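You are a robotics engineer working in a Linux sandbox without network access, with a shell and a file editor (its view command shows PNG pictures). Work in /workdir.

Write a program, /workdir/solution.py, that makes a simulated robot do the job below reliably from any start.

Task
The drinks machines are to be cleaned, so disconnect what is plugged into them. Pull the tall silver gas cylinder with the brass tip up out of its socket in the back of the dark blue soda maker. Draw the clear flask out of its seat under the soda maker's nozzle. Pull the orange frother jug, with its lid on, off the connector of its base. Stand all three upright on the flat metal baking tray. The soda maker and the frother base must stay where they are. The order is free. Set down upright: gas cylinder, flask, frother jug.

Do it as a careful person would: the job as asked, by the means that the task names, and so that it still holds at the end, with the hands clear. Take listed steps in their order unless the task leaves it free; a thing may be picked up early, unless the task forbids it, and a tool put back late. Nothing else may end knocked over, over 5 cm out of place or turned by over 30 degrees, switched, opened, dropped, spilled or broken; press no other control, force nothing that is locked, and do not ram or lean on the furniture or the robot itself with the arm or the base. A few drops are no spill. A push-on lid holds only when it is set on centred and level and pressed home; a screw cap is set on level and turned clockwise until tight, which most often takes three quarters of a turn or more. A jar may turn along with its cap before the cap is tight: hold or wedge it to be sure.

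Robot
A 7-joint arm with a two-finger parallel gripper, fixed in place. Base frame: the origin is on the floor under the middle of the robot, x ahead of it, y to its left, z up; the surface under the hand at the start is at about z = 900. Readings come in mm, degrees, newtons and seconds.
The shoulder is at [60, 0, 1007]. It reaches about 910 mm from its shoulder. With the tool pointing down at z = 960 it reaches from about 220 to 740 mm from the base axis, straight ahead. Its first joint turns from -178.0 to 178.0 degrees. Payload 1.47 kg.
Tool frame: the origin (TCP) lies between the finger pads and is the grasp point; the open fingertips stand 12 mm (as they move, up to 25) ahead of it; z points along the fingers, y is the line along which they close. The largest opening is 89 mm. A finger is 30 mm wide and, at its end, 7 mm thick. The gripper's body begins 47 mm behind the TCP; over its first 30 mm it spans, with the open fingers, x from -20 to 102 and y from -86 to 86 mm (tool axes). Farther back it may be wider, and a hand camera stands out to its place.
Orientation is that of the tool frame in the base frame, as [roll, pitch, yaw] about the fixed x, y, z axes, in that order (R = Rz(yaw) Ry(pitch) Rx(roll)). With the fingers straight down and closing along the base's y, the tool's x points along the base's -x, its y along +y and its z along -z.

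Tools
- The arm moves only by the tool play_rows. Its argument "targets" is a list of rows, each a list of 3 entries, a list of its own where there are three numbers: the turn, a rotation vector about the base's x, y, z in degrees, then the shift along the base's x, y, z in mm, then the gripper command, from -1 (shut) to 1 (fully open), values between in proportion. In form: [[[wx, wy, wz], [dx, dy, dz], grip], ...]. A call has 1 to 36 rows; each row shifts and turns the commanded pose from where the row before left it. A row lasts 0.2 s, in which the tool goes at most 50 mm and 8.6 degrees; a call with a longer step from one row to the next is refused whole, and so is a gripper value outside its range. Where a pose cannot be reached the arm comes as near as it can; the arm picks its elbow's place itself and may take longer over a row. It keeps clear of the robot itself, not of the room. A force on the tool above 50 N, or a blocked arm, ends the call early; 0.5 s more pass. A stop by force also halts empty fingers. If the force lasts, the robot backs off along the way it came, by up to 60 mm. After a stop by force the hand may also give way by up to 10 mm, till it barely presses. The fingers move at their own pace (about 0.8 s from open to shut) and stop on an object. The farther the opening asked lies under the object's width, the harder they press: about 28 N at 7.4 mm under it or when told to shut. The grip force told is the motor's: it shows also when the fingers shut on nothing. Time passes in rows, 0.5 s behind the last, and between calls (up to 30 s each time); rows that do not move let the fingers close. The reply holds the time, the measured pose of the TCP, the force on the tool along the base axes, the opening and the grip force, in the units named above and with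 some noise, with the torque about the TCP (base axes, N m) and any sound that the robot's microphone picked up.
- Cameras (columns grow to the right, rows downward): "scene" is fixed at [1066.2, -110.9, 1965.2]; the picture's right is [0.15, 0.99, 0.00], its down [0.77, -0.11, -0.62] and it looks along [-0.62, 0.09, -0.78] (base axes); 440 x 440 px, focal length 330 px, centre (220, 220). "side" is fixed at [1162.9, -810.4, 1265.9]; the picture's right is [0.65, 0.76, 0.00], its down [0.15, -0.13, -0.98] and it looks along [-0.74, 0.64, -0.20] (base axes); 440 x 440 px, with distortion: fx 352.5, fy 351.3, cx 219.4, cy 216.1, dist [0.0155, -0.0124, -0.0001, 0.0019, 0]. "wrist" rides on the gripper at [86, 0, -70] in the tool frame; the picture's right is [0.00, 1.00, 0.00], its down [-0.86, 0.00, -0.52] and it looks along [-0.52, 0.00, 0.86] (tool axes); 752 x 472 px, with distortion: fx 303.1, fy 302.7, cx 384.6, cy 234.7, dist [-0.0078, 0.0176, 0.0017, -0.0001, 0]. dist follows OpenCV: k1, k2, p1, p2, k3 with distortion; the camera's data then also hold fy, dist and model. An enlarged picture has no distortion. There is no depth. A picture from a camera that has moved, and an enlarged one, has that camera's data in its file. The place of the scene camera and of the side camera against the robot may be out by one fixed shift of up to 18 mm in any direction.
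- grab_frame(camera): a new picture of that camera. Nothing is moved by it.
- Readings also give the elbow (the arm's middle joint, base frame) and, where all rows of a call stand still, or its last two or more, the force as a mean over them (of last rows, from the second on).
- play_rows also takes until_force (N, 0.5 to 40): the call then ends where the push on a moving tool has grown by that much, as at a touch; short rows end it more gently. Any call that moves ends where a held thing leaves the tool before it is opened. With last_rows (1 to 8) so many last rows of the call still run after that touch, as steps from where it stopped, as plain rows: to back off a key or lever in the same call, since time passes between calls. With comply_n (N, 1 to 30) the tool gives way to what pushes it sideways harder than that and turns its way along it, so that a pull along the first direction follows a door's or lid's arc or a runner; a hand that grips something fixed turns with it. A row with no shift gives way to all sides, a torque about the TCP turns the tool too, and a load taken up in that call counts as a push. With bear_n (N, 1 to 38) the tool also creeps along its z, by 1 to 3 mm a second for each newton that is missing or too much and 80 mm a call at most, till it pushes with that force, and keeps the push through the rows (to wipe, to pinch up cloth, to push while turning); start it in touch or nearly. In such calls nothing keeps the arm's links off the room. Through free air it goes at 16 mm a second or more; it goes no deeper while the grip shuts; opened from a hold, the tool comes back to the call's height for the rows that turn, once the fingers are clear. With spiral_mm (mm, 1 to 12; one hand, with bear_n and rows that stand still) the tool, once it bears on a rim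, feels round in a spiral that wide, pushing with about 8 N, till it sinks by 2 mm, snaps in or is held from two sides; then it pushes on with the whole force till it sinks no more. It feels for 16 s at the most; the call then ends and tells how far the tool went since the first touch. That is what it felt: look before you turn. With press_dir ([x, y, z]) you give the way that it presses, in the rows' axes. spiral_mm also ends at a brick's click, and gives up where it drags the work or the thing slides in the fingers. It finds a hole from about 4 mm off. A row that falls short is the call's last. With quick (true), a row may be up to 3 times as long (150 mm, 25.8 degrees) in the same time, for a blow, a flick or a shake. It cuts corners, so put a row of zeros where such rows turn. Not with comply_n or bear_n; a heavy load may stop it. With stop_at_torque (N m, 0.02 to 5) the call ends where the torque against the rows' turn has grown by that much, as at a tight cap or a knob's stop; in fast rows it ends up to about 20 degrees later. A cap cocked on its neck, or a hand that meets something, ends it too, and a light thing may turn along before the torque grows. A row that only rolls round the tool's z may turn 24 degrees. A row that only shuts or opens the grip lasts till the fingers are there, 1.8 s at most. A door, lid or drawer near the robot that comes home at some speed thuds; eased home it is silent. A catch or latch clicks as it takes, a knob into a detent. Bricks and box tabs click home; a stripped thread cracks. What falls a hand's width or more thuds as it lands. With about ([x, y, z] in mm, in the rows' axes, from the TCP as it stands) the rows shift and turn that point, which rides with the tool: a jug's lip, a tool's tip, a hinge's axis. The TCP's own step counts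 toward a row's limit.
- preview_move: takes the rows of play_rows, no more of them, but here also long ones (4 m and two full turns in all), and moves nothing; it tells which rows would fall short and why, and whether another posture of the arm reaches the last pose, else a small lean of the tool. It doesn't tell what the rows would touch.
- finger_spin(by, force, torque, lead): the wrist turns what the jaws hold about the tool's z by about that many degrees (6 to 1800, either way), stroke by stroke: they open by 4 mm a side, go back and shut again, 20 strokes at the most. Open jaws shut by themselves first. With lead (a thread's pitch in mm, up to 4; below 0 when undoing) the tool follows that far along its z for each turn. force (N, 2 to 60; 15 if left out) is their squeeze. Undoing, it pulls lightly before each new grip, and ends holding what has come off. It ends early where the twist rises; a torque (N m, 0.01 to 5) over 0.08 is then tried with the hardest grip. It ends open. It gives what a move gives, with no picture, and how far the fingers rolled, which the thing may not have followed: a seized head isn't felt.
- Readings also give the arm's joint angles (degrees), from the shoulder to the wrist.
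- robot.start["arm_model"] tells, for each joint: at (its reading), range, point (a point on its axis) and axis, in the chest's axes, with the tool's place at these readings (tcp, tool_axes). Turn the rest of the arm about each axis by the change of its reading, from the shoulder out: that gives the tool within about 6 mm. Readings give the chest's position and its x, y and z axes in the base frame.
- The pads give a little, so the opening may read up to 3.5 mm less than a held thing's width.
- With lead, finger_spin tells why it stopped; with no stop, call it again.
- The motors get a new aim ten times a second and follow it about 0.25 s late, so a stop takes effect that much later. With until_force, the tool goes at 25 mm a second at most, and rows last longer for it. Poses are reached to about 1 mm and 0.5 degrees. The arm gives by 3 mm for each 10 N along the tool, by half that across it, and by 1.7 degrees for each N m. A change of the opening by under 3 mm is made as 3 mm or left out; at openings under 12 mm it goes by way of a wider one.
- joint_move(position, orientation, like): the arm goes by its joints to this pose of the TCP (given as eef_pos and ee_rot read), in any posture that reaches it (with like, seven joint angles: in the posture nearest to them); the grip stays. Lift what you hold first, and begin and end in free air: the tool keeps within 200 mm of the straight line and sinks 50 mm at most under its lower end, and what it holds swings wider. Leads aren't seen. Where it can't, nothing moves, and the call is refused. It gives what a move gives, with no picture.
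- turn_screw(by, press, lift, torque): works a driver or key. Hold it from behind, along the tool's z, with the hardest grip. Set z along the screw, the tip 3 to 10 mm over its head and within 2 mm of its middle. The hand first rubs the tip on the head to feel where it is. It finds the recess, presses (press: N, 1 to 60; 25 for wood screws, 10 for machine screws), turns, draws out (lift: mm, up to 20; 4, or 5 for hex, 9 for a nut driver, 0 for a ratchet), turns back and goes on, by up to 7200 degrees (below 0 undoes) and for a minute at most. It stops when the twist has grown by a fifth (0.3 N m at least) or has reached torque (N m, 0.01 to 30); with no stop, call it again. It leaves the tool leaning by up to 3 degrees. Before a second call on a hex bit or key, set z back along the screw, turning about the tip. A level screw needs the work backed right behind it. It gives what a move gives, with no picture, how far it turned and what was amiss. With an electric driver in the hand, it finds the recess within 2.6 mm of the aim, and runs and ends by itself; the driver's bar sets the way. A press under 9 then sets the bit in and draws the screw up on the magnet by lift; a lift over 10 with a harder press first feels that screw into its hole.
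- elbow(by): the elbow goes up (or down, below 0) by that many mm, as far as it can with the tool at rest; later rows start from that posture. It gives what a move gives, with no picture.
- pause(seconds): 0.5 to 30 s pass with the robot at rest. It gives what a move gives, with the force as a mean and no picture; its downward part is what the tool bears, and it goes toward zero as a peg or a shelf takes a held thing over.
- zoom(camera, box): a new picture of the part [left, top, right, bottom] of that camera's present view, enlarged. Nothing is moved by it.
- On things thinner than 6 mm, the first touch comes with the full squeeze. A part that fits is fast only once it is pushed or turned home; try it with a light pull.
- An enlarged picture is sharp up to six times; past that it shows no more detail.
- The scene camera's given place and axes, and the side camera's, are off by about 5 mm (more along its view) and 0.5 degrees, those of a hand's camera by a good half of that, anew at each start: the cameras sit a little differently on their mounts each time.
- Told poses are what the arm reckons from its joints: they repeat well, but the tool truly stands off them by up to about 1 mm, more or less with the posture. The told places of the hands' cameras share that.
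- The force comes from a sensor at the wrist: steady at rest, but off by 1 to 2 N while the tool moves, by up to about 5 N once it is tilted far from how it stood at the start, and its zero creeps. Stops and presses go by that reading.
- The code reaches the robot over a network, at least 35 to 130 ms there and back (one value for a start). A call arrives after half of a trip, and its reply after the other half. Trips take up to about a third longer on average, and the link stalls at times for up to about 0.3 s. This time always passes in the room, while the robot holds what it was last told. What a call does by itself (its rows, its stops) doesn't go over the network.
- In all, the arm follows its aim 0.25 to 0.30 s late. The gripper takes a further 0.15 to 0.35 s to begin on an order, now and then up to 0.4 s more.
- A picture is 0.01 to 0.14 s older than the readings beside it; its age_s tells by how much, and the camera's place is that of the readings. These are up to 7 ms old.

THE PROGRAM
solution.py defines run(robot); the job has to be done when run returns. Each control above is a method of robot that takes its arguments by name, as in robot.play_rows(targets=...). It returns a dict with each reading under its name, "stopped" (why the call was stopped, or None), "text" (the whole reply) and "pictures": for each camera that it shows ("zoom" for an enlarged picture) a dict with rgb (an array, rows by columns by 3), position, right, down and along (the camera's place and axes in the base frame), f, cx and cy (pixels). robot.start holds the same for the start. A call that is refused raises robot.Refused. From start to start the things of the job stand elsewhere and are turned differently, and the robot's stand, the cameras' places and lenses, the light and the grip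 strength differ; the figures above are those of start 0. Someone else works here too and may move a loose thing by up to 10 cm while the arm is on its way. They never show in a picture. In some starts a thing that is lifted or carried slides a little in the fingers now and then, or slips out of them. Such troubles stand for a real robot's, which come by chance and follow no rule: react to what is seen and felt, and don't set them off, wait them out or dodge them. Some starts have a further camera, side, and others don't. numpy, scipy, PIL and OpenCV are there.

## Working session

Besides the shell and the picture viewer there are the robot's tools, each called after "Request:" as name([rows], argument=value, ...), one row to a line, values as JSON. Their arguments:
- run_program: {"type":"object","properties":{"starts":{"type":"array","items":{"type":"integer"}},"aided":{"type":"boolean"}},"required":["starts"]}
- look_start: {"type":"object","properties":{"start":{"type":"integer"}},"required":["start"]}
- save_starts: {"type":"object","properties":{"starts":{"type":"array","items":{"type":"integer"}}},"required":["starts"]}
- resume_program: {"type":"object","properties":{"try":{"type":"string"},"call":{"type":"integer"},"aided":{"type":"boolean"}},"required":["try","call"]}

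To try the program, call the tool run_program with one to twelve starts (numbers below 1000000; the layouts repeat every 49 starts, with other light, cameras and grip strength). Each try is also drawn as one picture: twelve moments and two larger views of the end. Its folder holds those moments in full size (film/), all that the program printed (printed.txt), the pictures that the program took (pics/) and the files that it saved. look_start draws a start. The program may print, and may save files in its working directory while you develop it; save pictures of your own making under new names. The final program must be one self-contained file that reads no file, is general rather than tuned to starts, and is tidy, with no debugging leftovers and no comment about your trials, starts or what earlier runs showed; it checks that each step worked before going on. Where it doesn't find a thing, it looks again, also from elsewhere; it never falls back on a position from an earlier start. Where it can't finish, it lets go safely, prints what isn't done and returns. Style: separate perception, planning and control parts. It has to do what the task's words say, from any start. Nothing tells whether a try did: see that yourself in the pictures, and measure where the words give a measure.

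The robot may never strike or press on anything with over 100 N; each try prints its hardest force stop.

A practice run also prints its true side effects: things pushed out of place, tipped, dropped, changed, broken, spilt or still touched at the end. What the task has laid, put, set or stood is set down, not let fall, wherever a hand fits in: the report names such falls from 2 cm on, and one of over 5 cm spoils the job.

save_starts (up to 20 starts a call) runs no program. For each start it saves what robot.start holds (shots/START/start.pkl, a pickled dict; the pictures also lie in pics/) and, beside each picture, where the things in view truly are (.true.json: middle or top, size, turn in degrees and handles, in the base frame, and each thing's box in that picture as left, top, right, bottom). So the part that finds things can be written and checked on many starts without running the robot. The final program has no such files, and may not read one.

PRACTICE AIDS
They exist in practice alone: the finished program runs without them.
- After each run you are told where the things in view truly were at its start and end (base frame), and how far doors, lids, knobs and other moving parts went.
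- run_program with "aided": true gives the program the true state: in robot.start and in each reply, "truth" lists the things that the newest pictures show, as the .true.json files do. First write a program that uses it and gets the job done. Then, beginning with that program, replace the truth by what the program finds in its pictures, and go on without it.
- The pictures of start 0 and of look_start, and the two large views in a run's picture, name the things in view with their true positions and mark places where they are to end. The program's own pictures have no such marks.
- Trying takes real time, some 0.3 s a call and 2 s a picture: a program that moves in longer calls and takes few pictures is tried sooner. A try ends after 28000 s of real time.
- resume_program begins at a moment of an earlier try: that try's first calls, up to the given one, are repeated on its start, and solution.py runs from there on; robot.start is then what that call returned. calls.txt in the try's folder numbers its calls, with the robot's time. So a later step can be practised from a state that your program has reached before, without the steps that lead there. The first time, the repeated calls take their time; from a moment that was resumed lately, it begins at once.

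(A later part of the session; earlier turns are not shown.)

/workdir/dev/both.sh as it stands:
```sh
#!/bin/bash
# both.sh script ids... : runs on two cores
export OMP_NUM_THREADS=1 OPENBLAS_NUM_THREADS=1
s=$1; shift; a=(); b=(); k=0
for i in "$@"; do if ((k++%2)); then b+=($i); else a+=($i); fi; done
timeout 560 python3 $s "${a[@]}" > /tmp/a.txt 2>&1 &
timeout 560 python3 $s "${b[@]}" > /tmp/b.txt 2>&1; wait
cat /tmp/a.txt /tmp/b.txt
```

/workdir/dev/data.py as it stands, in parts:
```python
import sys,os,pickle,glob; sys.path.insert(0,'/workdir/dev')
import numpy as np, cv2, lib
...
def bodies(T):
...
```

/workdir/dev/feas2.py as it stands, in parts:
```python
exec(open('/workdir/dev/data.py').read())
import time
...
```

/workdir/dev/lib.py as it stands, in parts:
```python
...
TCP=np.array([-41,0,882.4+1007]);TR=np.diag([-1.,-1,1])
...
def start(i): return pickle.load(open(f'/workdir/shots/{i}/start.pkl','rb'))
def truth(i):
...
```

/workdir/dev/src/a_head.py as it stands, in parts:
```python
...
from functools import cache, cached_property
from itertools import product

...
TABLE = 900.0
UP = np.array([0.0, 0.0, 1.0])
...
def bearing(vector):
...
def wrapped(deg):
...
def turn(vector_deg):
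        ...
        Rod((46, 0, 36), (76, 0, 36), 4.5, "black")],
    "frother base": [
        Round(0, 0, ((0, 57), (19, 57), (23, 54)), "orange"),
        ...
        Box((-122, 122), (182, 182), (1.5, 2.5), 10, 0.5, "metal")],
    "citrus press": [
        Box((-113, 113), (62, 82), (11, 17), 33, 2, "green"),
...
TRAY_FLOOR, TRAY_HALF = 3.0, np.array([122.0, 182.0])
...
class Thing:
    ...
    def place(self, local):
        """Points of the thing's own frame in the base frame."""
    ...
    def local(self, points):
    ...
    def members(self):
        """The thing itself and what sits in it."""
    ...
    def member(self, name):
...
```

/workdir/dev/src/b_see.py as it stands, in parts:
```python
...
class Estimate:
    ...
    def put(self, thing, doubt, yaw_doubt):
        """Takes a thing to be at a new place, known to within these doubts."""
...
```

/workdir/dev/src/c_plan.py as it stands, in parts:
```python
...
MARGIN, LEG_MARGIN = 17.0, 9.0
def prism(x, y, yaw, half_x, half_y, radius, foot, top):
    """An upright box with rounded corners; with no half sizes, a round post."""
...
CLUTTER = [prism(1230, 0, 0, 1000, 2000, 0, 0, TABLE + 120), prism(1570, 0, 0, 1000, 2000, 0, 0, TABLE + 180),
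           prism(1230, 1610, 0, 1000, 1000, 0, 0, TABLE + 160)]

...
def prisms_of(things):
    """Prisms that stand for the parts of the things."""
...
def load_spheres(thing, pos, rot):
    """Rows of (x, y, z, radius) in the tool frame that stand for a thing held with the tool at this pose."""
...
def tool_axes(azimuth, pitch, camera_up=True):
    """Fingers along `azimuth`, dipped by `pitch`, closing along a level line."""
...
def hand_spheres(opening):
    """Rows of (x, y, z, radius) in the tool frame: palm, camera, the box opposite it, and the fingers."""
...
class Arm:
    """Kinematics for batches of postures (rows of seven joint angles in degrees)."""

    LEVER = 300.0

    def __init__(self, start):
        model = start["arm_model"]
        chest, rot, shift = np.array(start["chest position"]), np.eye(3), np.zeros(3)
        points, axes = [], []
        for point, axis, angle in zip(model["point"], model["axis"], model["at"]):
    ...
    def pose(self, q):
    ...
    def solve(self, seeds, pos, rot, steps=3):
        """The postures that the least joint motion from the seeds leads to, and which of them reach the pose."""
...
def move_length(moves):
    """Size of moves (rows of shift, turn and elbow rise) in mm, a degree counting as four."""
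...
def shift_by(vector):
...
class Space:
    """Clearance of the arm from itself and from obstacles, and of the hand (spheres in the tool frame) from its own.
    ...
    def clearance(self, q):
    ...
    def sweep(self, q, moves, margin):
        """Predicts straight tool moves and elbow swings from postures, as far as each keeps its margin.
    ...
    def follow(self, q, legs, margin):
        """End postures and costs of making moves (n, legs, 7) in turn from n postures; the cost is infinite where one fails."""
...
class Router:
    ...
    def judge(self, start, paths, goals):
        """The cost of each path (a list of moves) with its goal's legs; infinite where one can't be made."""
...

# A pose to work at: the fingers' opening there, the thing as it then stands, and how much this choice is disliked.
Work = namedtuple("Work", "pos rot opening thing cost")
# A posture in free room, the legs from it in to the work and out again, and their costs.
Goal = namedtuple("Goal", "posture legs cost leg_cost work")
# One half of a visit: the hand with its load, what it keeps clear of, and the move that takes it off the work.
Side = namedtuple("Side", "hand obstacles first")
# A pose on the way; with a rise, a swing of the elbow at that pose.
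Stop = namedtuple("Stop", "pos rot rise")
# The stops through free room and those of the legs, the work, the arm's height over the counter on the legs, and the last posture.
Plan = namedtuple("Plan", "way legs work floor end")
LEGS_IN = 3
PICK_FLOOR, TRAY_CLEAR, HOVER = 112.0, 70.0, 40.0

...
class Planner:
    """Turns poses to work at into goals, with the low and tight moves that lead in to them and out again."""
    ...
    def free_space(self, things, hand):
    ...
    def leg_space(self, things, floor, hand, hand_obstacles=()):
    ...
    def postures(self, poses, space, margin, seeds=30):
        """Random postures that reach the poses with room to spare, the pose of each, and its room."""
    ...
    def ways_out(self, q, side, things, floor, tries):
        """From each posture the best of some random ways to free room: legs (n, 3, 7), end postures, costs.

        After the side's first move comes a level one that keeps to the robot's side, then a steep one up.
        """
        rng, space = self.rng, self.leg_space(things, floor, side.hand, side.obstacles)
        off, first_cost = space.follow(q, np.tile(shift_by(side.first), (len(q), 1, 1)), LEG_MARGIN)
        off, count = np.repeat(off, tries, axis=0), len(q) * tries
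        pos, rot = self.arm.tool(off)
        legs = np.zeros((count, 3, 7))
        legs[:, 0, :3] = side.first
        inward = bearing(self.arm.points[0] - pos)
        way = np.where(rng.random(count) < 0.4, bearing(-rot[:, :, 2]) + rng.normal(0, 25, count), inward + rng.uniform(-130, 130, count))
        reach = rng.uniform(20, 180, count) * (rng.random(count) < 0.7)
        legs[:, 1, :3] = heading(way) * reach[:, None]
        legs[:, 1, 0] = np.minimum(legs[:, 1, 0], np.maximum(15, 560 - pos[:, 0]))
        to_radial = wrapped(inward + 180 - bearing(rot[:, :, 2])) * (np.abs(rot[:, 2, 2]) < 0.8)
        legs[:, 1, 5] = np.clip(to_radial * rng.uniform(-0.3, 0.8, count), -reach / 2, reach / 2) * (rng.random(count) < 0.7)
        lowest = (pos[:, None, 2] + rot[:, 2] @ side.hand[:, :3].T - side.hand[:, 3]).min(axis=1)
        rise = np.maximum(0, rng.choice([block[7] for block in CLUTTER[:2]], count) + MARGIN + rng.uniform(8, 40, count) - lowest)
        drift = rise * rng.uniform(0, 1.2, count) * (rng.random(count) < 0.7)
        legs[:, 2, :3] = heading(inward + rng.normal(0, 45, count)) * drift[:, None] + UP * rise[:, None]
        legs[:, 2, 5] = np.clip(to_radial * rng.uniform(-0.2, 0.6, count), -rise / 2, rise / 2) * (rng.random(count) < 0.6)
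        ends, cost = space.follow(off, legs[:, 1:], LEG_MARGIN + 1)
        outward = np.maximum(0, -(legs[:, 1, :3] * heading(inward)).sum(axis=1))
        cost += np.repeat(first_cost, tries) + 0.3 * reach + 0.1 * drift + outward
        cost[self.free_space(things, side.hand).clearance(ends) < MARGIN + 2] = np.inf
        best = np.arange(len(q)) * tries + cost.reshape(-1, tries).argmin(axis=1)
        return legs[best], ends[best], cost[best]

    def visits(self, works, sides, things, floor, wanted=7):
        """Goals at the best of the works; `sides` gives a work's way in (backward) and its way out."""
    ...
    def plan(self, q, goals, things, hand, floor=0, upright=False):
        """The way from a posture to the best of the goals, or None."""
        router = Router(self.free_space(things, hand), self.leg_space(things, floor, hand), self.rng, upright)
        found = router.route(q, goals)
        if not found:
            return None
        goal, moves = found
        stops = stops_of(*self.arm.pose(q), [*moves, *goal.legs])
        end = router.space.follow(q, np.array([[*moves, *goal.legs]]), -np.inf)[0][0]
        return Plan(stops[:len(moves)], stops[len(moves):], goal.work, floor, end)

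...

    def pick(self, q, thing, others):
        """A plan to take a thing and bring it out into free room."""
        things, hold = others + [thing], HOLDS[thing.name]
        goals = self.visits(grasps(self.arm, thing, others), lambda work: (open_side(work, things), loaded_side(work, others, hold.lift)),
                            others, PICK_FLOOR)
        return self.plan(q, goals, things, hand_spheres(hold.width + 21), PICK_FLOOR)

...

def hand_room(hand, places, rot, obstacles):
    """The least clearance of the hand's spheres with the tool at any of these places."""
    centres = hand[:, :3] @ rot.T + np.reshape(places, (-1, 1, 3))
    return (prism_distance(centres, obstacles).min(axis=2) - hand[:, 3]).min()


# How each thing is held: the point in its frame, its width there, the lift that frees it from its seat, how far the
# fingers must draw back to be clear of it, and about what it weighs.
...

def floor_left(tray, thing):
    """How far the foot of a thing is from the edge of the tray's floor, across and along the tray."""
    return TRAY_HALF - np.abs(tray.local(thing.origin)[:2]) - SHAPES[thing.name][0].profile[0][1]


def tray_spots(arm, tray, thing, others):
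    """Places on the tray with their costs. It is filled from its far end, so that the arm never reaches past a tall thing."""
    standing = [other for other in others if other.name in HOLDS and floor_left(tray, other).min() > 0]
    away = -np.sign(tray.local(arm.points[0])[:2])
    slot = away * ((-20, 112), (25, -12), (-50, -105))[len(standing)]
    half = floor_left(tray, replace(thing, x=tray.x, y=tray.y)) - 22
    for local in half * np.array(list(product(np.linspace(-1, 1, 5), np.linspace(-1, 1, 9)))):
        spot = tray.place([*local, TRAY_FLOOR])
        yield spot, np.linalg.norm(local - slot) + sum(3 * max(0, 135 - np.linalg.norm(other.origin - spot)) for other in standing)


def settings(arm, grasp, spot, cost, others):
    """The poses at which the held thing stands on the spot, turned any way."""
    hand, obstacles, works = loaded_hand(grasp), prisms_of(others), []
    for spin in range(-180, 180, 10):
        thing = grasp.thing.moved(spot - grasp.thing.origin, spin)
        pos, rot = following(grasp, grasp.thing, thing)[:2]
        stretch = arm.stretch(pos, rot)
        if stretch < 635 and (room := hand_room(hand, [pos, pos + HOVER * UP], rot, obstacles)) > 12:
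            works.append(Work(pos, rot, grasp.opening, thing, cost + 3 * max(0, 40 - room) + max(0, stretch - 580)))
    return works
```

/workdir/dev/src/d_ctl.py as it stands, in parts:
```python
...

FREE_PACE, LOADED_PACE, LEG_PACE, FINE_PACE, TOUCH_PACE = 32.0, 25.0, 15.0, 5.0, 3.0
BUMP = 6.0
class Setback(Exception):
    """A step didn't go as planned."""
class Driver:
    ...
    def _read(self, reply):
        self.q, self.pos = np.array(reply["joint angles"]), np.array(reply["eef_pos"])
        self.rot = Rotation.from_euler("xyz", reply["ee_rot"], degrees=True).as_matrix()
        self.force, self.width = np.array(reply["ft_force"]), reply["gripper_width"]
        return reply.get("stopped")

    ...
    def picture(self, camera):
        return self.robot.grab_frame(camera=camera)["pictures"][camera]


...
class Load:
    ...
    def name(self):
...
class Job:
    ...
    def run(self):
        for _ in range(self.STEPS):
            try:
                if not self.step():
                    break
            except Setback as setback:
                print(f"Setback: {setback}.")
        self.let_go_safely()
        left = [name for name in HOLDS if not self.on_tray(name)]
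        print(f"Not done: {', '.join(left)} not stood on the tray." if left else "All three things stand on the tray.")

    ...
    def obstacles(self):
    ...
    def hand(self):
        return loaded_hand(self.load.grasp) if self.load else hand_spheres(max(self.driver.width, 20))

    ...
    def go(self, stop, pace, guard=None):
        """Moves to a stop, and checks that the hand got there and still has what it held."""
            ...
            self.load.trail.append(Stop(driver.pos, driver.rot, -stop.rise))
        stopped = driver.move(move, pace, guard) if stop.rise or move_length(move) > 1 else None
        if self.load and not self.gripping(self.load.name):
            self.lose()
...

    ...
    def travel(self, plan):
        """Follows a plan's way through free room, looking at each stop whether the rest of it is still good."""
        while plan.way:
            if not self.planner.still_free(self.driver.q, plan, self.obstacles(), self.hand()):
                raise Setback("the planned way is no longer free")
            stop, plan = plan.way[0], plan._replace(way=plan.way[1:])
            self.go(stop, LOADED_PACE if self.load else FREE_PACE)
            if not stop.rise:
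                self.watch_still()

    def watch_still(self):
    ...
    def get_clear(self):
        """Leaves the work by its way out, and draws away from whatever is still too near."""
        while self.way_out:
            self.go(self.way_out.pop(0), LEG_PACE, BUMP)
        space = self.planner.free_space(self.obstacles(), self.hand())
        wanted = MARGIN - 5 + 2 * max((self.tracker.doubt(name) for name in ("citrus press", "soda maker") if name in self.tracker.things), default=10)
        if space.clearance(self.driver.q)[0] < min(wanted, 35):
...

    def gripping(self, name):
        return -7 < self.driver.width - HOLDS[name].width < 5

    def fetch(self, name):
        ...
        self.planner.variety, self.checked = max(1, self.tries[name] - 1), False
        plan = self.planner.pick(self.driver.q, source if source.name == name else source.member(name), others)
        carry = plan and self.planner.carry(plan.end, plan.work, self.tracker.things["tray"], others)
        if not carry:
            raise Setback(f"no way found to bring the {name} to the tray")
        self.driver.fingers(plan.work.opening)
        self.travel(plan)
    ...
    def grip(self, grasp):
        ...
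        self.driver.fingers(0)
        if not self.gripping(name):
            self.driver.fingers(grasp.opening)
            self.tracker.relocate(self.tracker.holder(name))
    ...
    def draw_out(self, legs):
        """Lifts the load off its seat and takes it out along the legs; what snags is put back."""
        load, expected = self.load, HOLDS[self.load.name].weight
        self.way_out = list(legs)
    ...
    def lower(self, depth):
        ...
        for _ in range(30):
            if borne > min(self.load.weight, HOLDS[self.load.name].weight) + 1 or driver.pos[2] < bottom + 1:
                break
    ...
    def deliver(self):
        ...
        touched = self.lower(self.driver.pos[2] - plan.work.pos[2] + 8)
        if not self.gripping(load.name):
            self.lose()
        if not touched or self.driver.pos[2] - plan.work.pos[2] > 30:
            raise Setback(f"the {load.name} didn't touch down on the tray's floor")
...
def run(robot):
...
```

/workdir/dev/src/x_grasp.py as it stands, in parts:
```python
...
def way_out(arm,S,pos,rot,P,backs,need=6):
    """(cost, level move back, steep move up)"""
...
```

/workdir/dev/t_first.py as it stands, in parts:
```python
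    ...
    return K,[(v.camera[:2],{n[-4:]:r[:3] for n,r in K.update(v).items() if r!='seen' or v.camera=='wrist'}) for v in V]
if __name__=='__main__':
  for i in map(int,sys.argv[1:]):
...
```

```bash
cd /workdir && python3 - <<'EOF'
p='/workdir/dev/src/c_plan.py';s=open(p).read()
def rep(a,b):
    global s
    assert s.count(a)==1,(s.count(a),a)
    s=s.replace(a,b)
rep('''           prism(1230, 1610, 0, 1000, 1000, 0, 0, TABLE + 160)]''','''           prism(1230, 1610, 0, 1000, 1000, 0, 0, TABLE + 160), prism(1050, -1620, 0, 1000, 1000, 0, 0, TABLE + 130)]''')
rep('''# A pose to work at: the fingers' opening there, the thing as it then stands, and how much this choice is disliked.
Work = namedtuple("Work", "pos rot opening thing cost")''','''# A pose to work at: the fingers' opening there, the hold, the thing as it then stands, and how much this choice is disliked.
Work = namedtuple("Work", "pos rot opening hold thing cost")''')
rep('''# One half of a visit: the hand with its load, what it keeps clear of, and the move that takes it off the work.
Side = namedtuple("Side", "hand obstacles first")''','''# One half of a visit: the hand with its load (at the work, and in free room), what it keeps clear of, and the move that takes it off the work.
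Side = namedtuple("Side", "hand free_hand obstacles first")''')
rep('''# The stops through free room and those of the legs, the work, the arm's height over the counter on the legs, and the last posture.
Plan = namedtuple("Plan", "way legs work floor end")''','''# The stops through free room and those of the legs, the work, the arm's height over the counter on the legs, the last posture, the cost.
Plan = namedtuple("Plan", "way legs work floor end cost")''')
rep("PICK_FLOOR, TRAY_CLEAR, HOVER = 112.0, 70.0, 40.0","PICK_FLOOR, TRAY_CLEAR, HOVER, SAG = 112.0, 70.0, 55.0, 25.0")
rep("rot[:, 2] @ side.hand[:, :3].T - side.hand[:, 3]).min(axis=1)","rot[:, 2] @ side.free_hand[:, :3].T - side.free_hand[:, 3]).min(axis=1)")
rep("cost[self.free_space(things, side.hand).clearance(ends)","cost[self.free_space(things, side.free_hand).clearance(ends)")
rep("        off, first_cost = space.follow(q, np.tile(shift_by(side.first), (len(q), 1, 1)), LEG_MARGIN)\n",
    "        off, first_cost = space.follow(q, np.tile(shift_by(side.first), (len(q), 1, 1)), LEG_MARGIN)\n")
rep("cost += np.repeat(first_cost, tries) + 0.3 * reach","cost += np.repeat(np.where(np.isfinite(first_cost), 0, np.inf), tries) + 0.3 * reach")
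rep('''        end = router.space.follow(q, np.array([[*moves, *goal.legs]]), -np.inf)[0][0]
        return Plan(stops[:len(moves)], stops[len(moves):], goal.work, floor, end)''','''        end = router.space.follow(q, np.array([[*moves, *goal.legs]]), -np.inf)[0][0]
        return Plan(stops[:len(moves)], stops[len(moves):], goal.work, floor, end, router.judge(q, [moves], [goal])[0])''')
a=s.index("    def pick(self");b=s.index("def hand_room(")
s=s[:a]+'''    def pick(self, q, thing, hold, others):
        """Plans, one after another, to take a thing by a hold and bring it out into free room."""
        things, works = others + [thing], grasps(self.arm, thing, hold, others)
        while goals := self.visits(works, lambda work: (open_side(work, things), loaded_side(work, others, LIFTS[thing.name])), others, PICK_FLOOR):
            yield self.plan(q, goals, things, hand_spheres(hold.fits[0][1]), PICK_FLOOR)

    def carry(self, q, grasp, tray, others):
        """A plan to stand the held thing on the tray, keeping it upright all the way."""
        around = surroundings(self.arm, tray)
        works = [work for spot, cost in tray_spots(self.arm, tray, grasp.thing, others)
                 for work in settings(self.arm, grasp, spot, cost, prisms_of(others) + around)]
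        goals = self.visits(works, lambda work: (loaded_side(work, others, HOVER, around), open_side(work, others + [work.thing], around)),
                            others, TRAY_CLEAR)
        return self.plan(q, goals, others, loaded_hand(grasp, SAG), TRAY_CLEAR, upright=True)

    def transfer(self, q, thing, tray, others):
        """Plans to pick a thing up and to carry it to the tray: the best of a few, by the safest hold that allows any."""
        for hold in HOLDS[thing.name]:
            picks = [pick for pick in islice(self.pick(q, thing, hold, others), 3) if pick and np.isfinite(pick.cost)]
            pairs = [(pick, carry) for pick in picks if (carry := self.carry(pick.end, pick.work, tray, others)) and np.isfinite(carry.cost)]
            if pairs:
                return min(pairs, key=lambda pair: pair[0].cost + 2 * pair[1].cost)
        return None


'''+s[b:]
a=s.index("# How each thing is held");b=s.index("def floor_left(")
s=s[:a]+'''# A way to hold a thing: the point in its frame and its width there, how far the fingers must draw back to be clear of
# it, the azimuths of the fingers in its frame, their pitches with the camera up and with it down (the best first), and
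# fits: pairs of how far the point lies ahead of the TCP and the opening. Holds on the body leave the most room for sliding.
Hold = namedtuple("Hold", "point width back azimuths pitches_up pitches_down fits")
ALL_ROUND = range(0, 360, 5)
HOLDS = {
    "frother jug": [Hold((81.5, 0, 78), 12, 45, [side * (90 + skew) for skew in range(-10, 31, 5) for side in (-1, 1)],
                         (36, 40, 33, 30), (), ((10, 28), (14, 28)))],
    "flask": [Hold((0, 0, 112), 79, 62, ALL_ROUND, (10, 14, 5), (20, 15), ((4, 88.5), (8, 88.5))),
              Hold((0, 0, 205), 42, 50, ALL_ROUND, (0, 5, -5, 10), (5, 15, 22), ((7, 62), (13, 54)))],
    "gas cylinder": [Hold((0, 0, 200), 60, 55, ALL_ROUND, (15, 22, 8, 0, -10), (20, 10, 0, 30), ((4, 76), (9, 70))),
                     Hold((0, 0, 290), 23, 45, ALL_ROUND, (20, 35, 5, 50, 65, -10, 80), (20, 35, 5, 50, 65, -10, 80), ((6, 44), (15, 34)))]}
# The lift that frees each thing from its seat, and about what it weighs.
LIFTS = {"frother jug": 25, "flask": 12, "gas cylinder": 62}
WEIGHTS = {"frother jug": 4.0, "flask": 1.3, "gas cylinder": 9.5}


def grasps(arm, thing, hold, others):
    """The poses from which the open hand fits round the thing, and the shut one can lift it."""
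    fixed, own, shut, works = prisms_of(others), prisms_of([thing]), hand_spheres(hold.width), []
    tilts = [(pitch, camera_up, 8 * rank + 40 * (not camera_up))
             for camera_up, pitches in ((True, hold.pitches_up), (False, hold.pitches_down)) for rank, pitch in enumerate(pitches)]
    for (ahead, opening), cost in zip(hold.fits, (0, 20)):
        hand = hand_spheres(opening)
        for azimuth, (pitch, camera_up, dislike) in product(hold.azimuths, tilts):
            rot = tool_axes(thing.yaw + azimuth, pitch, camera_up)
            pos = thing.place(hold.point) - ahead * rot[:, 2]
            stretch = arm.stretch(pos, rot)
            if stretch < 647:
                room = hand_room(hand, [pos - back * rot[:, 2] for back in (0, 10, 20, 35)], rot, fixed + own)
                lifted = hand_room(shut, [pos + LIFTS[thing.name] * UP], rot, fixed)
                lever = abs(hold.point[0] * np.cos(np.radians(azimuth)))
                if room > 1.2 and lifted > 2.5:
                    works.append(Work(pos, rot, opening, hold, thing,
                                      cost + dislike + 2 * lever + 12 * max(0, 10 - min(room, lifted)) + max(0, stretch - 600)))
    return works


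def loaded_hand(work, sag=0.0):
    """The spheres of the hand and its load, with room for the load to slide down by `sag`."""
    load = load_spheres(work.thing, work.pos, work.rot)
    return np.vstack([hand_spheres(work.hold.width), load, load[:2] - np.r_[sag * work.rot[2], 0]])


def open_side(work, things, blocks=()):
    hand = hand_spheres(work.opening)
    return Side(hand, hand, [*prisms_of(things), *blocks], -work.hold.back * work.rot[:, 2])


def loaded_side(work, others, lift, blocks=()):
    return Side(loaded_hand(work), loaded_hand(work, SAG), [*prisms_of(others), *blocks], UP * lift)


def far_corner(arm, tray):
    """The signs of the tray's own axes that lead away from the robot."""
    return -np.sign(tray.local(arm.points[0])[:2])


def surroundings(arm, tray):
    """Blocks for what may stand behind the tray and lie beside its far end."""
    u, v = far_corner(arm, tray) * (TRAY_HALF + 330)
    return [prism(*tray.place([u, 0, 0])[:2], tray.yaw, 300, 600, 0, 0, TABLE + 110),
            prism(*tray.place([0, v, 0])[:2], tray.yaw, 600, 300, 0, 0, TABLE + 35)]


'''+s[b:]
rep('''    away = -np.sign(tray.local(arm.points[0])[:2])
    slot = away * ((-20, 112)''','''    slot = far_corner(arm, tray) * ((-20, 112)''')
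rep("def settings(arm, grasp, spot, cost, others):","def settings(arm, grasp, spot, cost, obstacles):")
rep("    hand, obstacles, works = loaded_hand(grasp), prisms_of(others), []","    hand, works = loaded_hand(grasp), []")
rep("works.append(Work(pos, rot, grasp.opening, thing, cost + 3 * max(0, 40 - room) + max(0, stretch - 580)))",
    "works.append(grasp._replace(pos=pos, rot=rot, thing=thing, cost=cost + 3 * max(0, 40 - room) + max(0, stretch - 580)))")
open(p,'w').write(s)

p='/workdir/dev/src/a_head.py';s=open(p).read()
rep("from itertools import product","from itertools import islice, product")
open(p,'w').write(s)

p='/workdir/dev/src/d_ctl.py';s=open(p).read()
rep("FREE_PACE, LOADED_PACE, LEG_PACE, FINE_PACE, TOUCH_PACE = 32.0, 25.0, 15.0, 5.0, 3.0","FREE_PACE, LEG_PACE, FINE_PACE, TOUCH_PACE = 34.0, 15.0, 5.0, 3.5")
rep("return loaded_hand(self.load.grasp) if","return loaded_hand(self.load.grasp, SAG) if")
rep("if self.load and not self.gripping(self.load.name):","if self.load and not self.gripping(self.load.grasp):")
rep('''            self.go(stop, LOADED_PACE if self.load else FREE_PACE)
            if not stop.rise:
                self.watch_still()
''','''            self.go(stop, FREE_PACE)
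        self.watch_still()
''')
rep('''"""Follows a plan's way through free room, looking at each stop whether the rest of it is still good."""''','''"""Follows a plan's way through free room, checking at each stop that the rest can still be made, and looks at its end."""''')
rep('''    def gripping(self, name):
        return -7 < self.driver.width - HOLDS[name].width < 5''','''    def gripping(self, grasp):
        return -7 < self.driver.width - grasp.hold.width < 5''')
rep('''        plan = self.planner.pick(self.driver.q, source if source.name == name else source.member(name), others)
        carry = plan and self.planner.carry(plan.end, plan.work, self.tracker.things["tray"], others)
        if not carry:
            raise Setback(f"no way found to bring the {name} to the tray")
''','''        plans = self.planner.transfer(self.driver.q, source if source.name == name else source.member(name), self.tracker.things["tray"], others)
        if not plans:
            raise Setback(f"no way found to bring the {name} to the tray")
        plan, carry = plans
''')
rep("        if not self.gripping(name):\n","        if not self.gripping(grasp):\n")
rep("load, expected = self.load, HOLDS[self.load.name].weight","load, expected = self.load, WEIGHTS[self.load.name]")
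rep('''            while self.way_out:
                self.go(self.way_out.pop(0), LEG_PACE, BUMP)
        except Setback:''','''            self.go(self.way_out.pop(0), LEG_PACE, BUMP)
            self.go(self.way_out.pop(0), LEG_PACE)
        except Setback:''')
rep("HOLDS[self.load.name].weight) + 1","WEIGHTS[self.load.name]) + 1")
rep("        if not self.gripping(load.name):","        if not self.gripping(load.grasp):")
rep("plan.work.pos[2] > 30:","plan.work.pos[2] > HOVER - 5:")
rep("move_length(move) > 1 else None","move_length(move) > 3 else None")
open(p,'w').write(s)
EOF
cat > dev/fake.py <<'EOF'
"""Kinematic stand-in robot with a truth-fed tracker: tests plans and control logic offline."""
import sys,os,time; sys.path.insert(0,'/workdir/dev')
import lib
exec(open('/workdir/dev/data.py').read());exec(open('/workdir/dev/src/d_ctl.py').read())
def hidden(B):
    ox,oy=B['frother base'].x-510,B['frother base'].y-500;p=B['citrus press'];t=B['tray']
    return [prism(820+ox,275+oy,0,0,0,125,900,1080),prism(680+ox,483+oy,0,10,0,55,900,1050),prism(335+ox,900+oy,0,30,485,0,900,1013),prism(385+ox,610+oy,0,25,25,0,900,990),
      prism(520+ox,770+oy,0,0,0,100,900,1060),prism(680+ox,-120+oy,0,0,50,38,900,995),prism(620+ox,85+oy,0,0,0,88,900,920),prism(t.x,t.y,t.yaw,135,195,0,880,900)]
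class Fake:
    class Refused(Exception): pass
    def __init__(s,i):
        st=lib.start(i);s.start={**st,'pictures':{}};s.arm=Arm(st);s.q=np.array(st['joint angles']);s.w=st['gripper_width'];s.t=0;s.job=None
        s.B=bodies(lib.truth(i));s.hid=hidden(s.B);s.sp=Space(s.arm,[],[],hand_spheres(40));s.rng=np.random.default_rng(i);s.reset()
        s.start['eef_pos'],s.start['ee_rot']=s.reply()['eef_pos'],s.reply()['ee_rot']
    def reset(s): s.held=0;s.dist=0;s.mh=99;s.mk=99
    def reply(s,stopped=None):
        pos,rot=s.arm.pose(s.q);L=s.job and s.job.load;f=0
        if L:
            foot=L.grasp.thing.foot+pos[2]-L.grasp.pos[2];f=-WEIGHTS[L.name]+4*max(0,903-foot)
        return {'joint angles':s.q,'eef_pos':pos,'ee_rot':Rotation.from_matrix(rot).as_euler('xyz',degrees=True),'ft_force':[0,0,f],'gripper_width':s.w,'stopped':stopped}
    def tick(s,t,d=0):
        s.t+=t
        if s.job.load: s.held+=t;s.dist+=d
    def do(s,mv):
        J=s.job;hand=loaded_hand(J.load.grasp) if J.load else hand_spheres(s.w);n=1 if mv[6] else int(move_length(mv)//25)+1
        A=Space(s.arm,s.hid,s.hid,hand);K=Space(s.arm,prisms_of(J.obstacles()),[],hand)
        for k in range(n):
            q,part,_=s.sp.sweep(s.q,mv/n,-999)
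            if part[0]<1 and not mv[6]: q=s.arm.solve(s.q,s.arm.pose(s.q)[0]+mv[:3]/n,turn(mv[3:6]/n)@s.arm.pose(s.q)[1],8)[0]
            s.q=q[0];s.mk=min(s.mk,K.clearance(s.q)[0])
            if not(J.load and s.reply()['ft_force'][2]>-99 and J.load.grasp.thing.foot+s.arm.pose(s.q)[0][2]-J.load.grasp.pos[2]<925): s.mh=min(s.mh,A.clearance(s.q)[0])
        pos,rot=s.arm.pose(s.q);s.q=s.arm.solve(s.q+s.rng.normal(0,0.4,7)*(move_length(mv)>60),pos,rot)[0][0]
    def play_rows(s,targets,until_force=None):
        mv=np.r_[np.sum([r[1] for r in targets],axis=0),np.sum([r[0] for r in targets],axis=0),0].astype(float);g=targets[-1][2];stopped=None;L=s.job.load
        if not mv.any(): s.w=(g+1)*44.5 if g>-1 else s.job._grasp.hold.width
        else:
            if L and until_force and mv[2]<0:
                room=L.grasp.thing.foot+s.arm.pose(s.q)[0][2]-L.grasp.pos[2]-903
                if -mv[2]>room: mv*=room/-mv[2];stopped='force'
            s.do(mv)
        s.tick(0.7+max(0.2*len(targets),np.linalg.norm(mv[:3])/25 if until_force else 0),np.linalg.norm(mv[:3]));return s.reply(stopped)
    def elbow(s,by): s.do(np.r_[np.zeros(6),by-np.sign(by)*s.rng.uniform(0,min(6,abs(by)/2))]);s.tick(2.5);return s.reply()
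    def pause(s,seconds): s.tick(1.1);return s.reply()
class J(Job):
    def search(s,views):
        s.driver.robot.job=s;s.sought=[];s.tracker.handle_rating=1
        for b in s.driver.robot.B.values(): s.tracker.put(b,0.5,0.3);s.tracker.close_views[b.name]=0 if os.environ.get('LOOK') else 2
    def watch(s,cameras=0):
        s.driver.robot.tick(2)
        for n in s.tracker.things: s.tracker.close_views[n]+=np.linalg.norm(s.tracker.things[n].origin-s.driver.pos)<520
        return [],[]
    def grip(s,g): s._grasp=g;super().grip(g)
    def fetch(s,n):
        s.driver.robot.reset();s._t=time.time();super().fetch(n);s._p=time.time()-s._t
    def deliver(s):
        L=s.load;r=s.driver.robot;t=time.time();super().deliver();w=L.grasp
        if not s.load: print(f'| {L.name[-4:]} w{w.hold.width} rel{wrapped(bearing(w.rot[:,2])-w.thing.yaw):.0f} p{np.degrees(np.arcsin(-w.rot[2,2])):.0f}{"" if w.rot[2,0]>0 else "dn"} {r.held:.0f}s {r.dist:.0f}mm h{r.mh:.0f} k{r.mk:.0f} [{s._p:.0f}+{time.time()-t:.0f}]',end=' ')
import builtins
def print(*a,**k): builtins.print(*[str(x).replace('All three things stand on the tray.','OK').replace('the planned way is no longer free','NF') for x in a],end=' ',flush=True)
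if __name__=='__main__':
    for i in map(int,sys.argv[1:]):
        print(f'{i:2d}');J(Fake(i)).run();builtins.print()
EOF
export OMP_NUM_THREADS=1; dev/both.sh dev/fake.py 0 1 2 3 4 5
```

```text
 0 |  jug w12 rel-95 p30 50s 1909mm h2 k13 [77+1] | lask w79 rel125 p15dn 55s 1932mm h32 k24 [91+1] | nder w60 rel10 p22 49s 1398mm h35 k35 [61+0] OK 
 2 |  jug w12 rel-95 p33 44s 1651mm h9 k21 [56+1] | lask w79 rel-120 p20dn 51s 1781mm h15 k15 [83+1] | nder w60 rel-20 p22 48s 965mm h33 k33 [50+0] OK 
 4 |  jug w12 rel-95 p36 47s 1717mm h15 k29 [57+1] | lask w79 rel155 p20dn 51s 1889mm h-46 k39 [59+1]  1 |  jug w12 rel-95 p36 49s 1755mm h16 k20 [86+1] | lask w79 rel-175 p14 41s 1010mm h20 k19 [57+0] | nder w60 rel30 p15 60s 1602mm h23 k23 [77+1] OK 
 3 |  jug w12 rel-95 p33 47s 1798mm h9 k25 [68+1] Setback: no way found to bring the flask to the tray. Setback: no way found to bring the flask to the tray. Setback: NF. | nder w60 rel10 p22 48s 1245mm h28 k28 [47+0] Setback: no way found to bring the flask to the tray. 
```

```bash
cd /workdir && cat > dev/feas3.py <<'EOF'
exec(open('/workdir/dev/data.py').read())
import time
def dw(w): return f'rel{wrapped(bearing(w.rot[:,2])-w.thing.yaw):.0f} p{np.degrees(np.arcsin(-w.rot[2,2])):.0f}{"" if w.rot[2,0]>0 else "dn"} o{w.opening} c{w.cost:.0f}'
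for i in map(int,sys.argv[1:]):
    st=lib.start(i);arm=Arm(st);B=bodies(lib.truth(i));rng=np.random.default_rng(0);P=Planner(arm,rng)
    M={m.name:m for n,b in B.items() for m in b.members() if n!='tray'};M.pop('frother jug');o=f'{i:2d} {M["flask"].x:.0f},{M["flask"].y:.0f},{M["flask"].yaw:.0f} '
    for name in ('flask','gas cylinder'):
        others=[v for k,v in M.items() if k!=name];things=others+[M[name]]
        for hold in HOLDS[name]:
            t=time.time();works=grasps(arm,M[name],hold,others)
            goals=P.visits(works,lambda w:(open_side(w,things),loaded_side(w,others,LIFTS[name])),others,112)
            g=min(goals,key=lambda g:g.cost+g.leg_cost) if goals else None
            o+=f'| {name[-4:]}{hold.width} {len(works)}/{len(goals)} '+(dw(g.work)+f' {g.cost+g.leg_cost:.0f}' if g else '')+f' {time.time()-t:.0f}s '
            if goals: break
        M.pop(name)
    print(o,flush=True)
EOF
dev/both.sh dev/feas3.py $(seq 0 22) $(seq 24 29) | sort -n
```

```text
 0 518,295,7 | lask79 43/8 rel130 p20dn o88.5 c141 243 13s | nder60 332/22 rel5 p15 o76 c36 51 2s 
 1 355,112,-102 | lask79 207/9 rel-180 p14 o88.5 c109 209 3s | nder60 275/14 rel30 p8 o76 c54 85 3s 
 2 458,66,-1 | lask79 164/12 rel-115 p15dn o88.5 c149 300 10s | nder60 332/9 rel20 p15 o76 c36 54 2s 
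 3 524,328,-9 | lask79 64/0  14s | lask42 83/0  10s | nder60 332/29 rel0 p15 o76 c36 49 2s 
 4 521,298,-167 | lask79 207/21 rel145 p20dn o88.5 c141 226 3s | nder60 0/0  0s | nder23 20/11 rel-90 p5 o34 c148 186 19s 
 5 414,342,-174 | lask79 207/18 rel140 p20dn o88.5 c141 221 2s | nder60 9/5 rel-55 p-0 o70 c157 228 3s 
 6 413,283,-175 | lask79 207/17 rel120 p20dn o88.5 c141 223 3s | nder60 16/4 rel-55 p-0dn o70 c179 258 6s 
 7 322,208,-94 | lask79 207/9 rel160 p20dn o88.5 c145 242 13s | nder60 183/16 rel30 p15 o76 c50 102 4s 
 8 580,259,-1 | lask79 37/0  10s | lask42 68/0  9s | nder60 332/35 rel25 p15 o76 c36 50 3s 
 9 336,262,178 | lask79 207/13 rel175 p10 o88.5 c81 183 9s | nder60 120/14 rel-35 p8 o76 c86 124 13s 
10 611,323,-26 | lask79 56/0  15s | lask42 82/14 rel95 p-0 o62 c80 199 7s | nder60 308/32 rel0 p15 o76 c36 50 3s 
11 488,294,-10 | lask79 81/5 rel145 p15dn o88.5 c129 251 23s | nder60 332/22 rel15 p15 o76 c36 54 2s 
12 391,287,174 | lask79 207/15 rel140 p20dn o88.5 c141 221 3s | nder60 74/0  11s | nder23 260/9 rel180 p65 o34 c122 188 24s 
13 565,268,-30 | lask79 81/1 rel130 p20dn o88.5 c145 439 18s | nder60 327/30 rel-15 p15 o76 c36 49 3s 
14 370,288,86 | lask79 147/12 rel-150 p20dn o88.5 c141 237 2s | nder60 332/25 rel-10 p15 o76 c36 52 3s 
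15 372,297,102 | lask79 159/13 rel-145 p20dn o88.5 c141 225 3s | nder60 298/3 rel-40 p-0 o70 c113 133 3s 
16 412,288,105 | lask79 154/22 rel-115 p20dn o88.5 c141 220 3s | nder60 332/0  2s | nder23 806/25 rel-50 p5 o44 c47 70 3s 
17 487,271,-15 | lask79 94/0  21s | lask42 108/0  14s | nder60 332/19 rel15 p15 o76 c36 50 2s 
18 420,315,108 | lask79 144/12 rel-130 p20dn o88.5 c141 218 2s | nder60 332/25 rel-35 p-0 o76 c80 104 5s 
19 309,297,119 | lask79 207/10 rel-155 p10 o88.5 c81 173 6s | nder60 332/8 rel25 p22 o76 c43 77 4s 
20 532,336,-7 | lask79 56/9 rel130 p15dn o88.5 c149 271 8s | nder60 332/21 rel15 p15 o76 c36 51 2s 
21 348,334,79 | lask79 115/9 rel-120 p15dn o88.5 c129 231 3s | nder60 332/24 rel0 p15 o76 c36 52 2s 
22 370,119,99 | lask79 207/10 rel-180 p20dn o88.5 c141 223 3s | nder60 26/10 rel-50 p15 o70 c123 177 4s 
24 489,344,170 | lask79 205/16 rel180 p20dn o88.5 c141 224 2s | nder60 9/0  2s | nder23 100/4 rel-60 p5dn o44 c102 151 15s 
25 434,153,73 | lask79 189/17 rel-135 p20dn o88.5 c141 218 3s | nder60 177/19 rel-15 p22 o76 c43 57 3s 
26 415,177,-80 | lask79 207/10 rel130 p20dn o88.5 c141 219 3s | nder60 235/17 rel25 p8 o76 c52 73 3s 
27 334,244,89 | lask79 207/8 rel-115 p10 o88.5 c101 187 3s | nder60 332/18 rel-20 p15 o76 c36 54 2s 
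28 300,344,175 | lask79 207/10 rel175 p10 o88.5 c81 196 8s | nder60 143/9 rel-25 p15 o76 c36 91 3s 
29 471,271,9 | lask79 62/0  13s | lask42 111/2 rel-90 p-5 o54 c119 274 11s | nder60 332/13 rel10 p15 o76 c36 52 2s 
```

```bash
cd /workdir && cat > dev/why2.py <<'EOF'
exec(open('/workdir/dev/data.py').read())
def dw(w): return f'rel{wrapped(bearing(w.rot[:,2])-w.thing.yaw):.0f} p{np.degrees(np.arcsin(-w.rot[2,2])):.0f}{"" if w.rot[2,0]>0 else "dn"} o{w.opening} c{w.cost:.0f}'
i=int(sys.argv[1]);name=sys.argv[2];hold=HOLDS[name][int(sys.argv[3])]
st=lib.start(i);arm=Arm(st);B=bodies(lib.truth(i));rng=np.random.default_rng(0);P=Planner(arm,rng)
M={m.name:m for n,b in B.items() for m in b.members() if n!='tray'};M.pop('frother jug')
if name!='flask': M.pop('flask')
others=[v for k,v in M.items() if k!=name];things=others+[M[name]]
works=sorted(grasps(arm,M[name],hold,others),key=lambda w:w.cost)
q,which,room=P.postures(works,P.leg_space(others,112,hand_spheres(40)),LEG_MARGIN+1)
print(len(works),len(set(which)))
for k in sorted(set(which))[:24]:
    w=works[k];mine=q[which==k][:8];so=loaded_side(w,others,LIFTS[name]);si=open_side(w,things)
    sp=P.leg_space(others,112,so.hand,so.obstacles);f=sp.follow(mine,np.tile(shift_by(so.first),(len(mine),1,1)),LEG_MARGIN)[1]
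    sp2=P.leg_space(others,112,si.hand,si.obstacles);f2=sp2.follow(mine,np.tile(shift_by(si.first),(len(mine),1,1)),LEG_MARGIN)[1]
    l,e,c=P.ways_out(mine,so,others,112,100);l2,e2,c2=P.ways_out(mine,si,others,112,30)
    print(dw(w),f'st{arm.stretch(w.pos,w.rot):.0f} n{len(mine)} room{room[which==k].max():.0f} clr{sp.clearance(mine).max():.1f} lift{np.isfinite(f).sum()} out{np.isfinite(c).sum()} back{np.isfinite(f2).sum()} in{np.isfinite(c2).sum()}',l[np.argmin(c)][1:,[0,1,2,5]].round().tolist() if np.isfinite(c).any() else '')
EOF
(python3 dev/why2.py 3 flask 1 > /tmp/a.txt &  python3 dev/why2.py 8 flask 1 > /tmp/b.txt; wait; cat /tmp/a.txt /tmp/b.txt)
```

```text
83 69
rel100 p-0 o62 c40 st413 n2 room34 clr4.0 lift2 out0 back0 in0 
rel105 p-0 o62 c40 st434 n2 room35 clr4.0 lift2 out0 back0 in0 
rel110 p-0 o62 c44 st456 n3 room25 clr4.0 lift3 out0 back0 in0 
rel100 p5 o62 c53 st419 n2 room52 clr4.0 lift2 out0 back0 in0 
rel105 p-5 o62 c56 st430 n2 room29 clr4.0 lift2 out0 back0 in0 
rel125 p-5 o62 c56 st518 n1 room31 clr4.0 lift1 out0 back1 in0 
rel140 p-5 o62 c56 st585 n1 room16 clr4.0 lift1 out0 back0 in0 
rel120 p-5 o62 c56 st496 n3 room35 clr4.0 lift3 out0 back0 in0 
rel100 p-5 o62 c56 st409 n1 room38 clr4.0 lift1 out0 back0 in0 
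rel115 p-5 o62 c56 st473 n1 room19 clr4.0 lift1 out0 back0 in0 
rel115 p-0 o62 c58 st478 n5 room38 clr4.0 lift5 out0 back0 in0 
rel120 p-0 o62 c74 st500 n2 room39 clr4.0 lift2 out0 back0 in0 
rel95 p-0 o62 c80 st394 n3 room42 clr4.0 lift3 out1 back0 in0 [[-38.0, -107.0, 0.0, -40.0], [-23.0, -8.0, 155.0, -0.0]]
rel100 p5dn o62 c85 st419 n4 room41 clr4.0 lift4 out0 back0 in0 
rel140 p-0 o62 c86 st590 n1 room36 clr4.0 lift1 out1 back1 in0 [[-9.0, -95.0, 0.0, 4.0], [-127.0, 7.0, 153.0, 14.0]]
rel130 p-0 o62 c86 st546 n3 room37 clr4.0 lift3 out0 back3 in0 
rel105 p5 o62 c88 st440 n3 room49 clr4.0 lift3 out0 back0 in0 
rel95 p5 o62 c88 st400 n7 room51 clr4.0 lift7 out0 back0 in0 
rel95 p-5 o62 c96 st389 n5 room35 clr4.0 lift5 out0 back0 in0 
rel90 p-0 o54 c105 st374 n3 room39 clr4.0 lift3 out0 back0 in0 
rel100 p-0 o54 c105 st413 n3 room39 clr4.0 lift3 out1 back0 in0 [[36.0, -62.0, 0.0, -32.0], [-218.0, -80.0, 208.0, -24.0]]
rel135 p-0 o54 c105 st571 n2 room35 clr4.0 lift2 out0 back2 in0 
rel140 p-0 o54 c105 st593 n2 room18 clr4.0 lift2 out0 back1 in0 
rel115 p-0 o54 c105 st479 n3 room34 clr4.0 lift3 out0 back0 in0 
68 56
rel100 p-0 o62 c40 st495 n3 room28 clr4.0 lift3 out0 back0 in0 
rel105 p-0 o62 c40 st517 n1 room23 clr4.0 lift1 out0 back0 in0 
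rel110 p-0 o62 c44 st540 n2 room37 clr4.0 lift2 out0 back2 in0 
rel100 p5 o62 c53 st500 n2 room33 clr4.0 lift2 out0 back0 in0 
rel105 p-5 o62 c56 st513 n1 room27 clr4.0 lift1 out0 back0 in0 
rel100 p-5 o62 c56 st490 n1 room24 clr4.0 lift1 out0 back0 in0 
rel115 p-0 o62 c58 st563 n3 room45 clr4.0 lift3 out0 back2 in0 
rel120 p-0 o62 c74 st585 n3 room39 clr4.0 lift3 out0 back3 in0 
rel125 p-0 o62 c79 st607 n1 room36 clr4.0 lift1 out0 back1 in0 
rel95 p-0 o62 c80 st473 n2 room31 clr4.0 lift2 out0 back0 in0 
rel100 p5dn o62 c85 st500 n2 room35 clr4.0 lift2 out0 back0 in0 
rel105 p5 o62 c88 st522 n1 room34 clr4.0 lift1 out0 back0 in0 
rel95 p5 o62 c88 st478 n2 room37 clr4.0 lift2 out0 back0 in0 
rel95 p-5 o62 c96 st468 n2 room27 clr4.0 lift2 out0 back0 in0 
rel100 p-0 o54 c105 st496 n2 room19 clr4.0 lift2 out0 back0 in0 
rel105 p-0 o54 c105 st519 n2 room25 clr4.0 lift2 out0 back0 in0 
rel115 p-0 o54 c105 st565 n2 room38 clr4.0 lift2 out0 back2 in0 
rel120 p-0 o54 c105 st588 n1 room34 clr4.0 lift1 out0 back0 in0 
rel110 p-0 o54 c105 st542 n1 room12 clr4.0 lift1 out0 back0 in0 
rel90 p-0 o54 c105 st451 n4 room31 clr4.0 lift4 out0 back0 in0 
rel95 p-0 o54 c105 st473 n4 room26 clr4.0 lift4 out0 back0 in0 
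rel95 p10 o62 c105 st484 n4 room31 clr4.0 lift4 out0 back0 in0 
rel105 p5 o54 c114 st524 n2 room35 clr4.0 lift2 out0 back1 in0 
rel95 p5 o54 c114 st479 n3 room31 clr4.0 lift3 out0 back0 in0 
```

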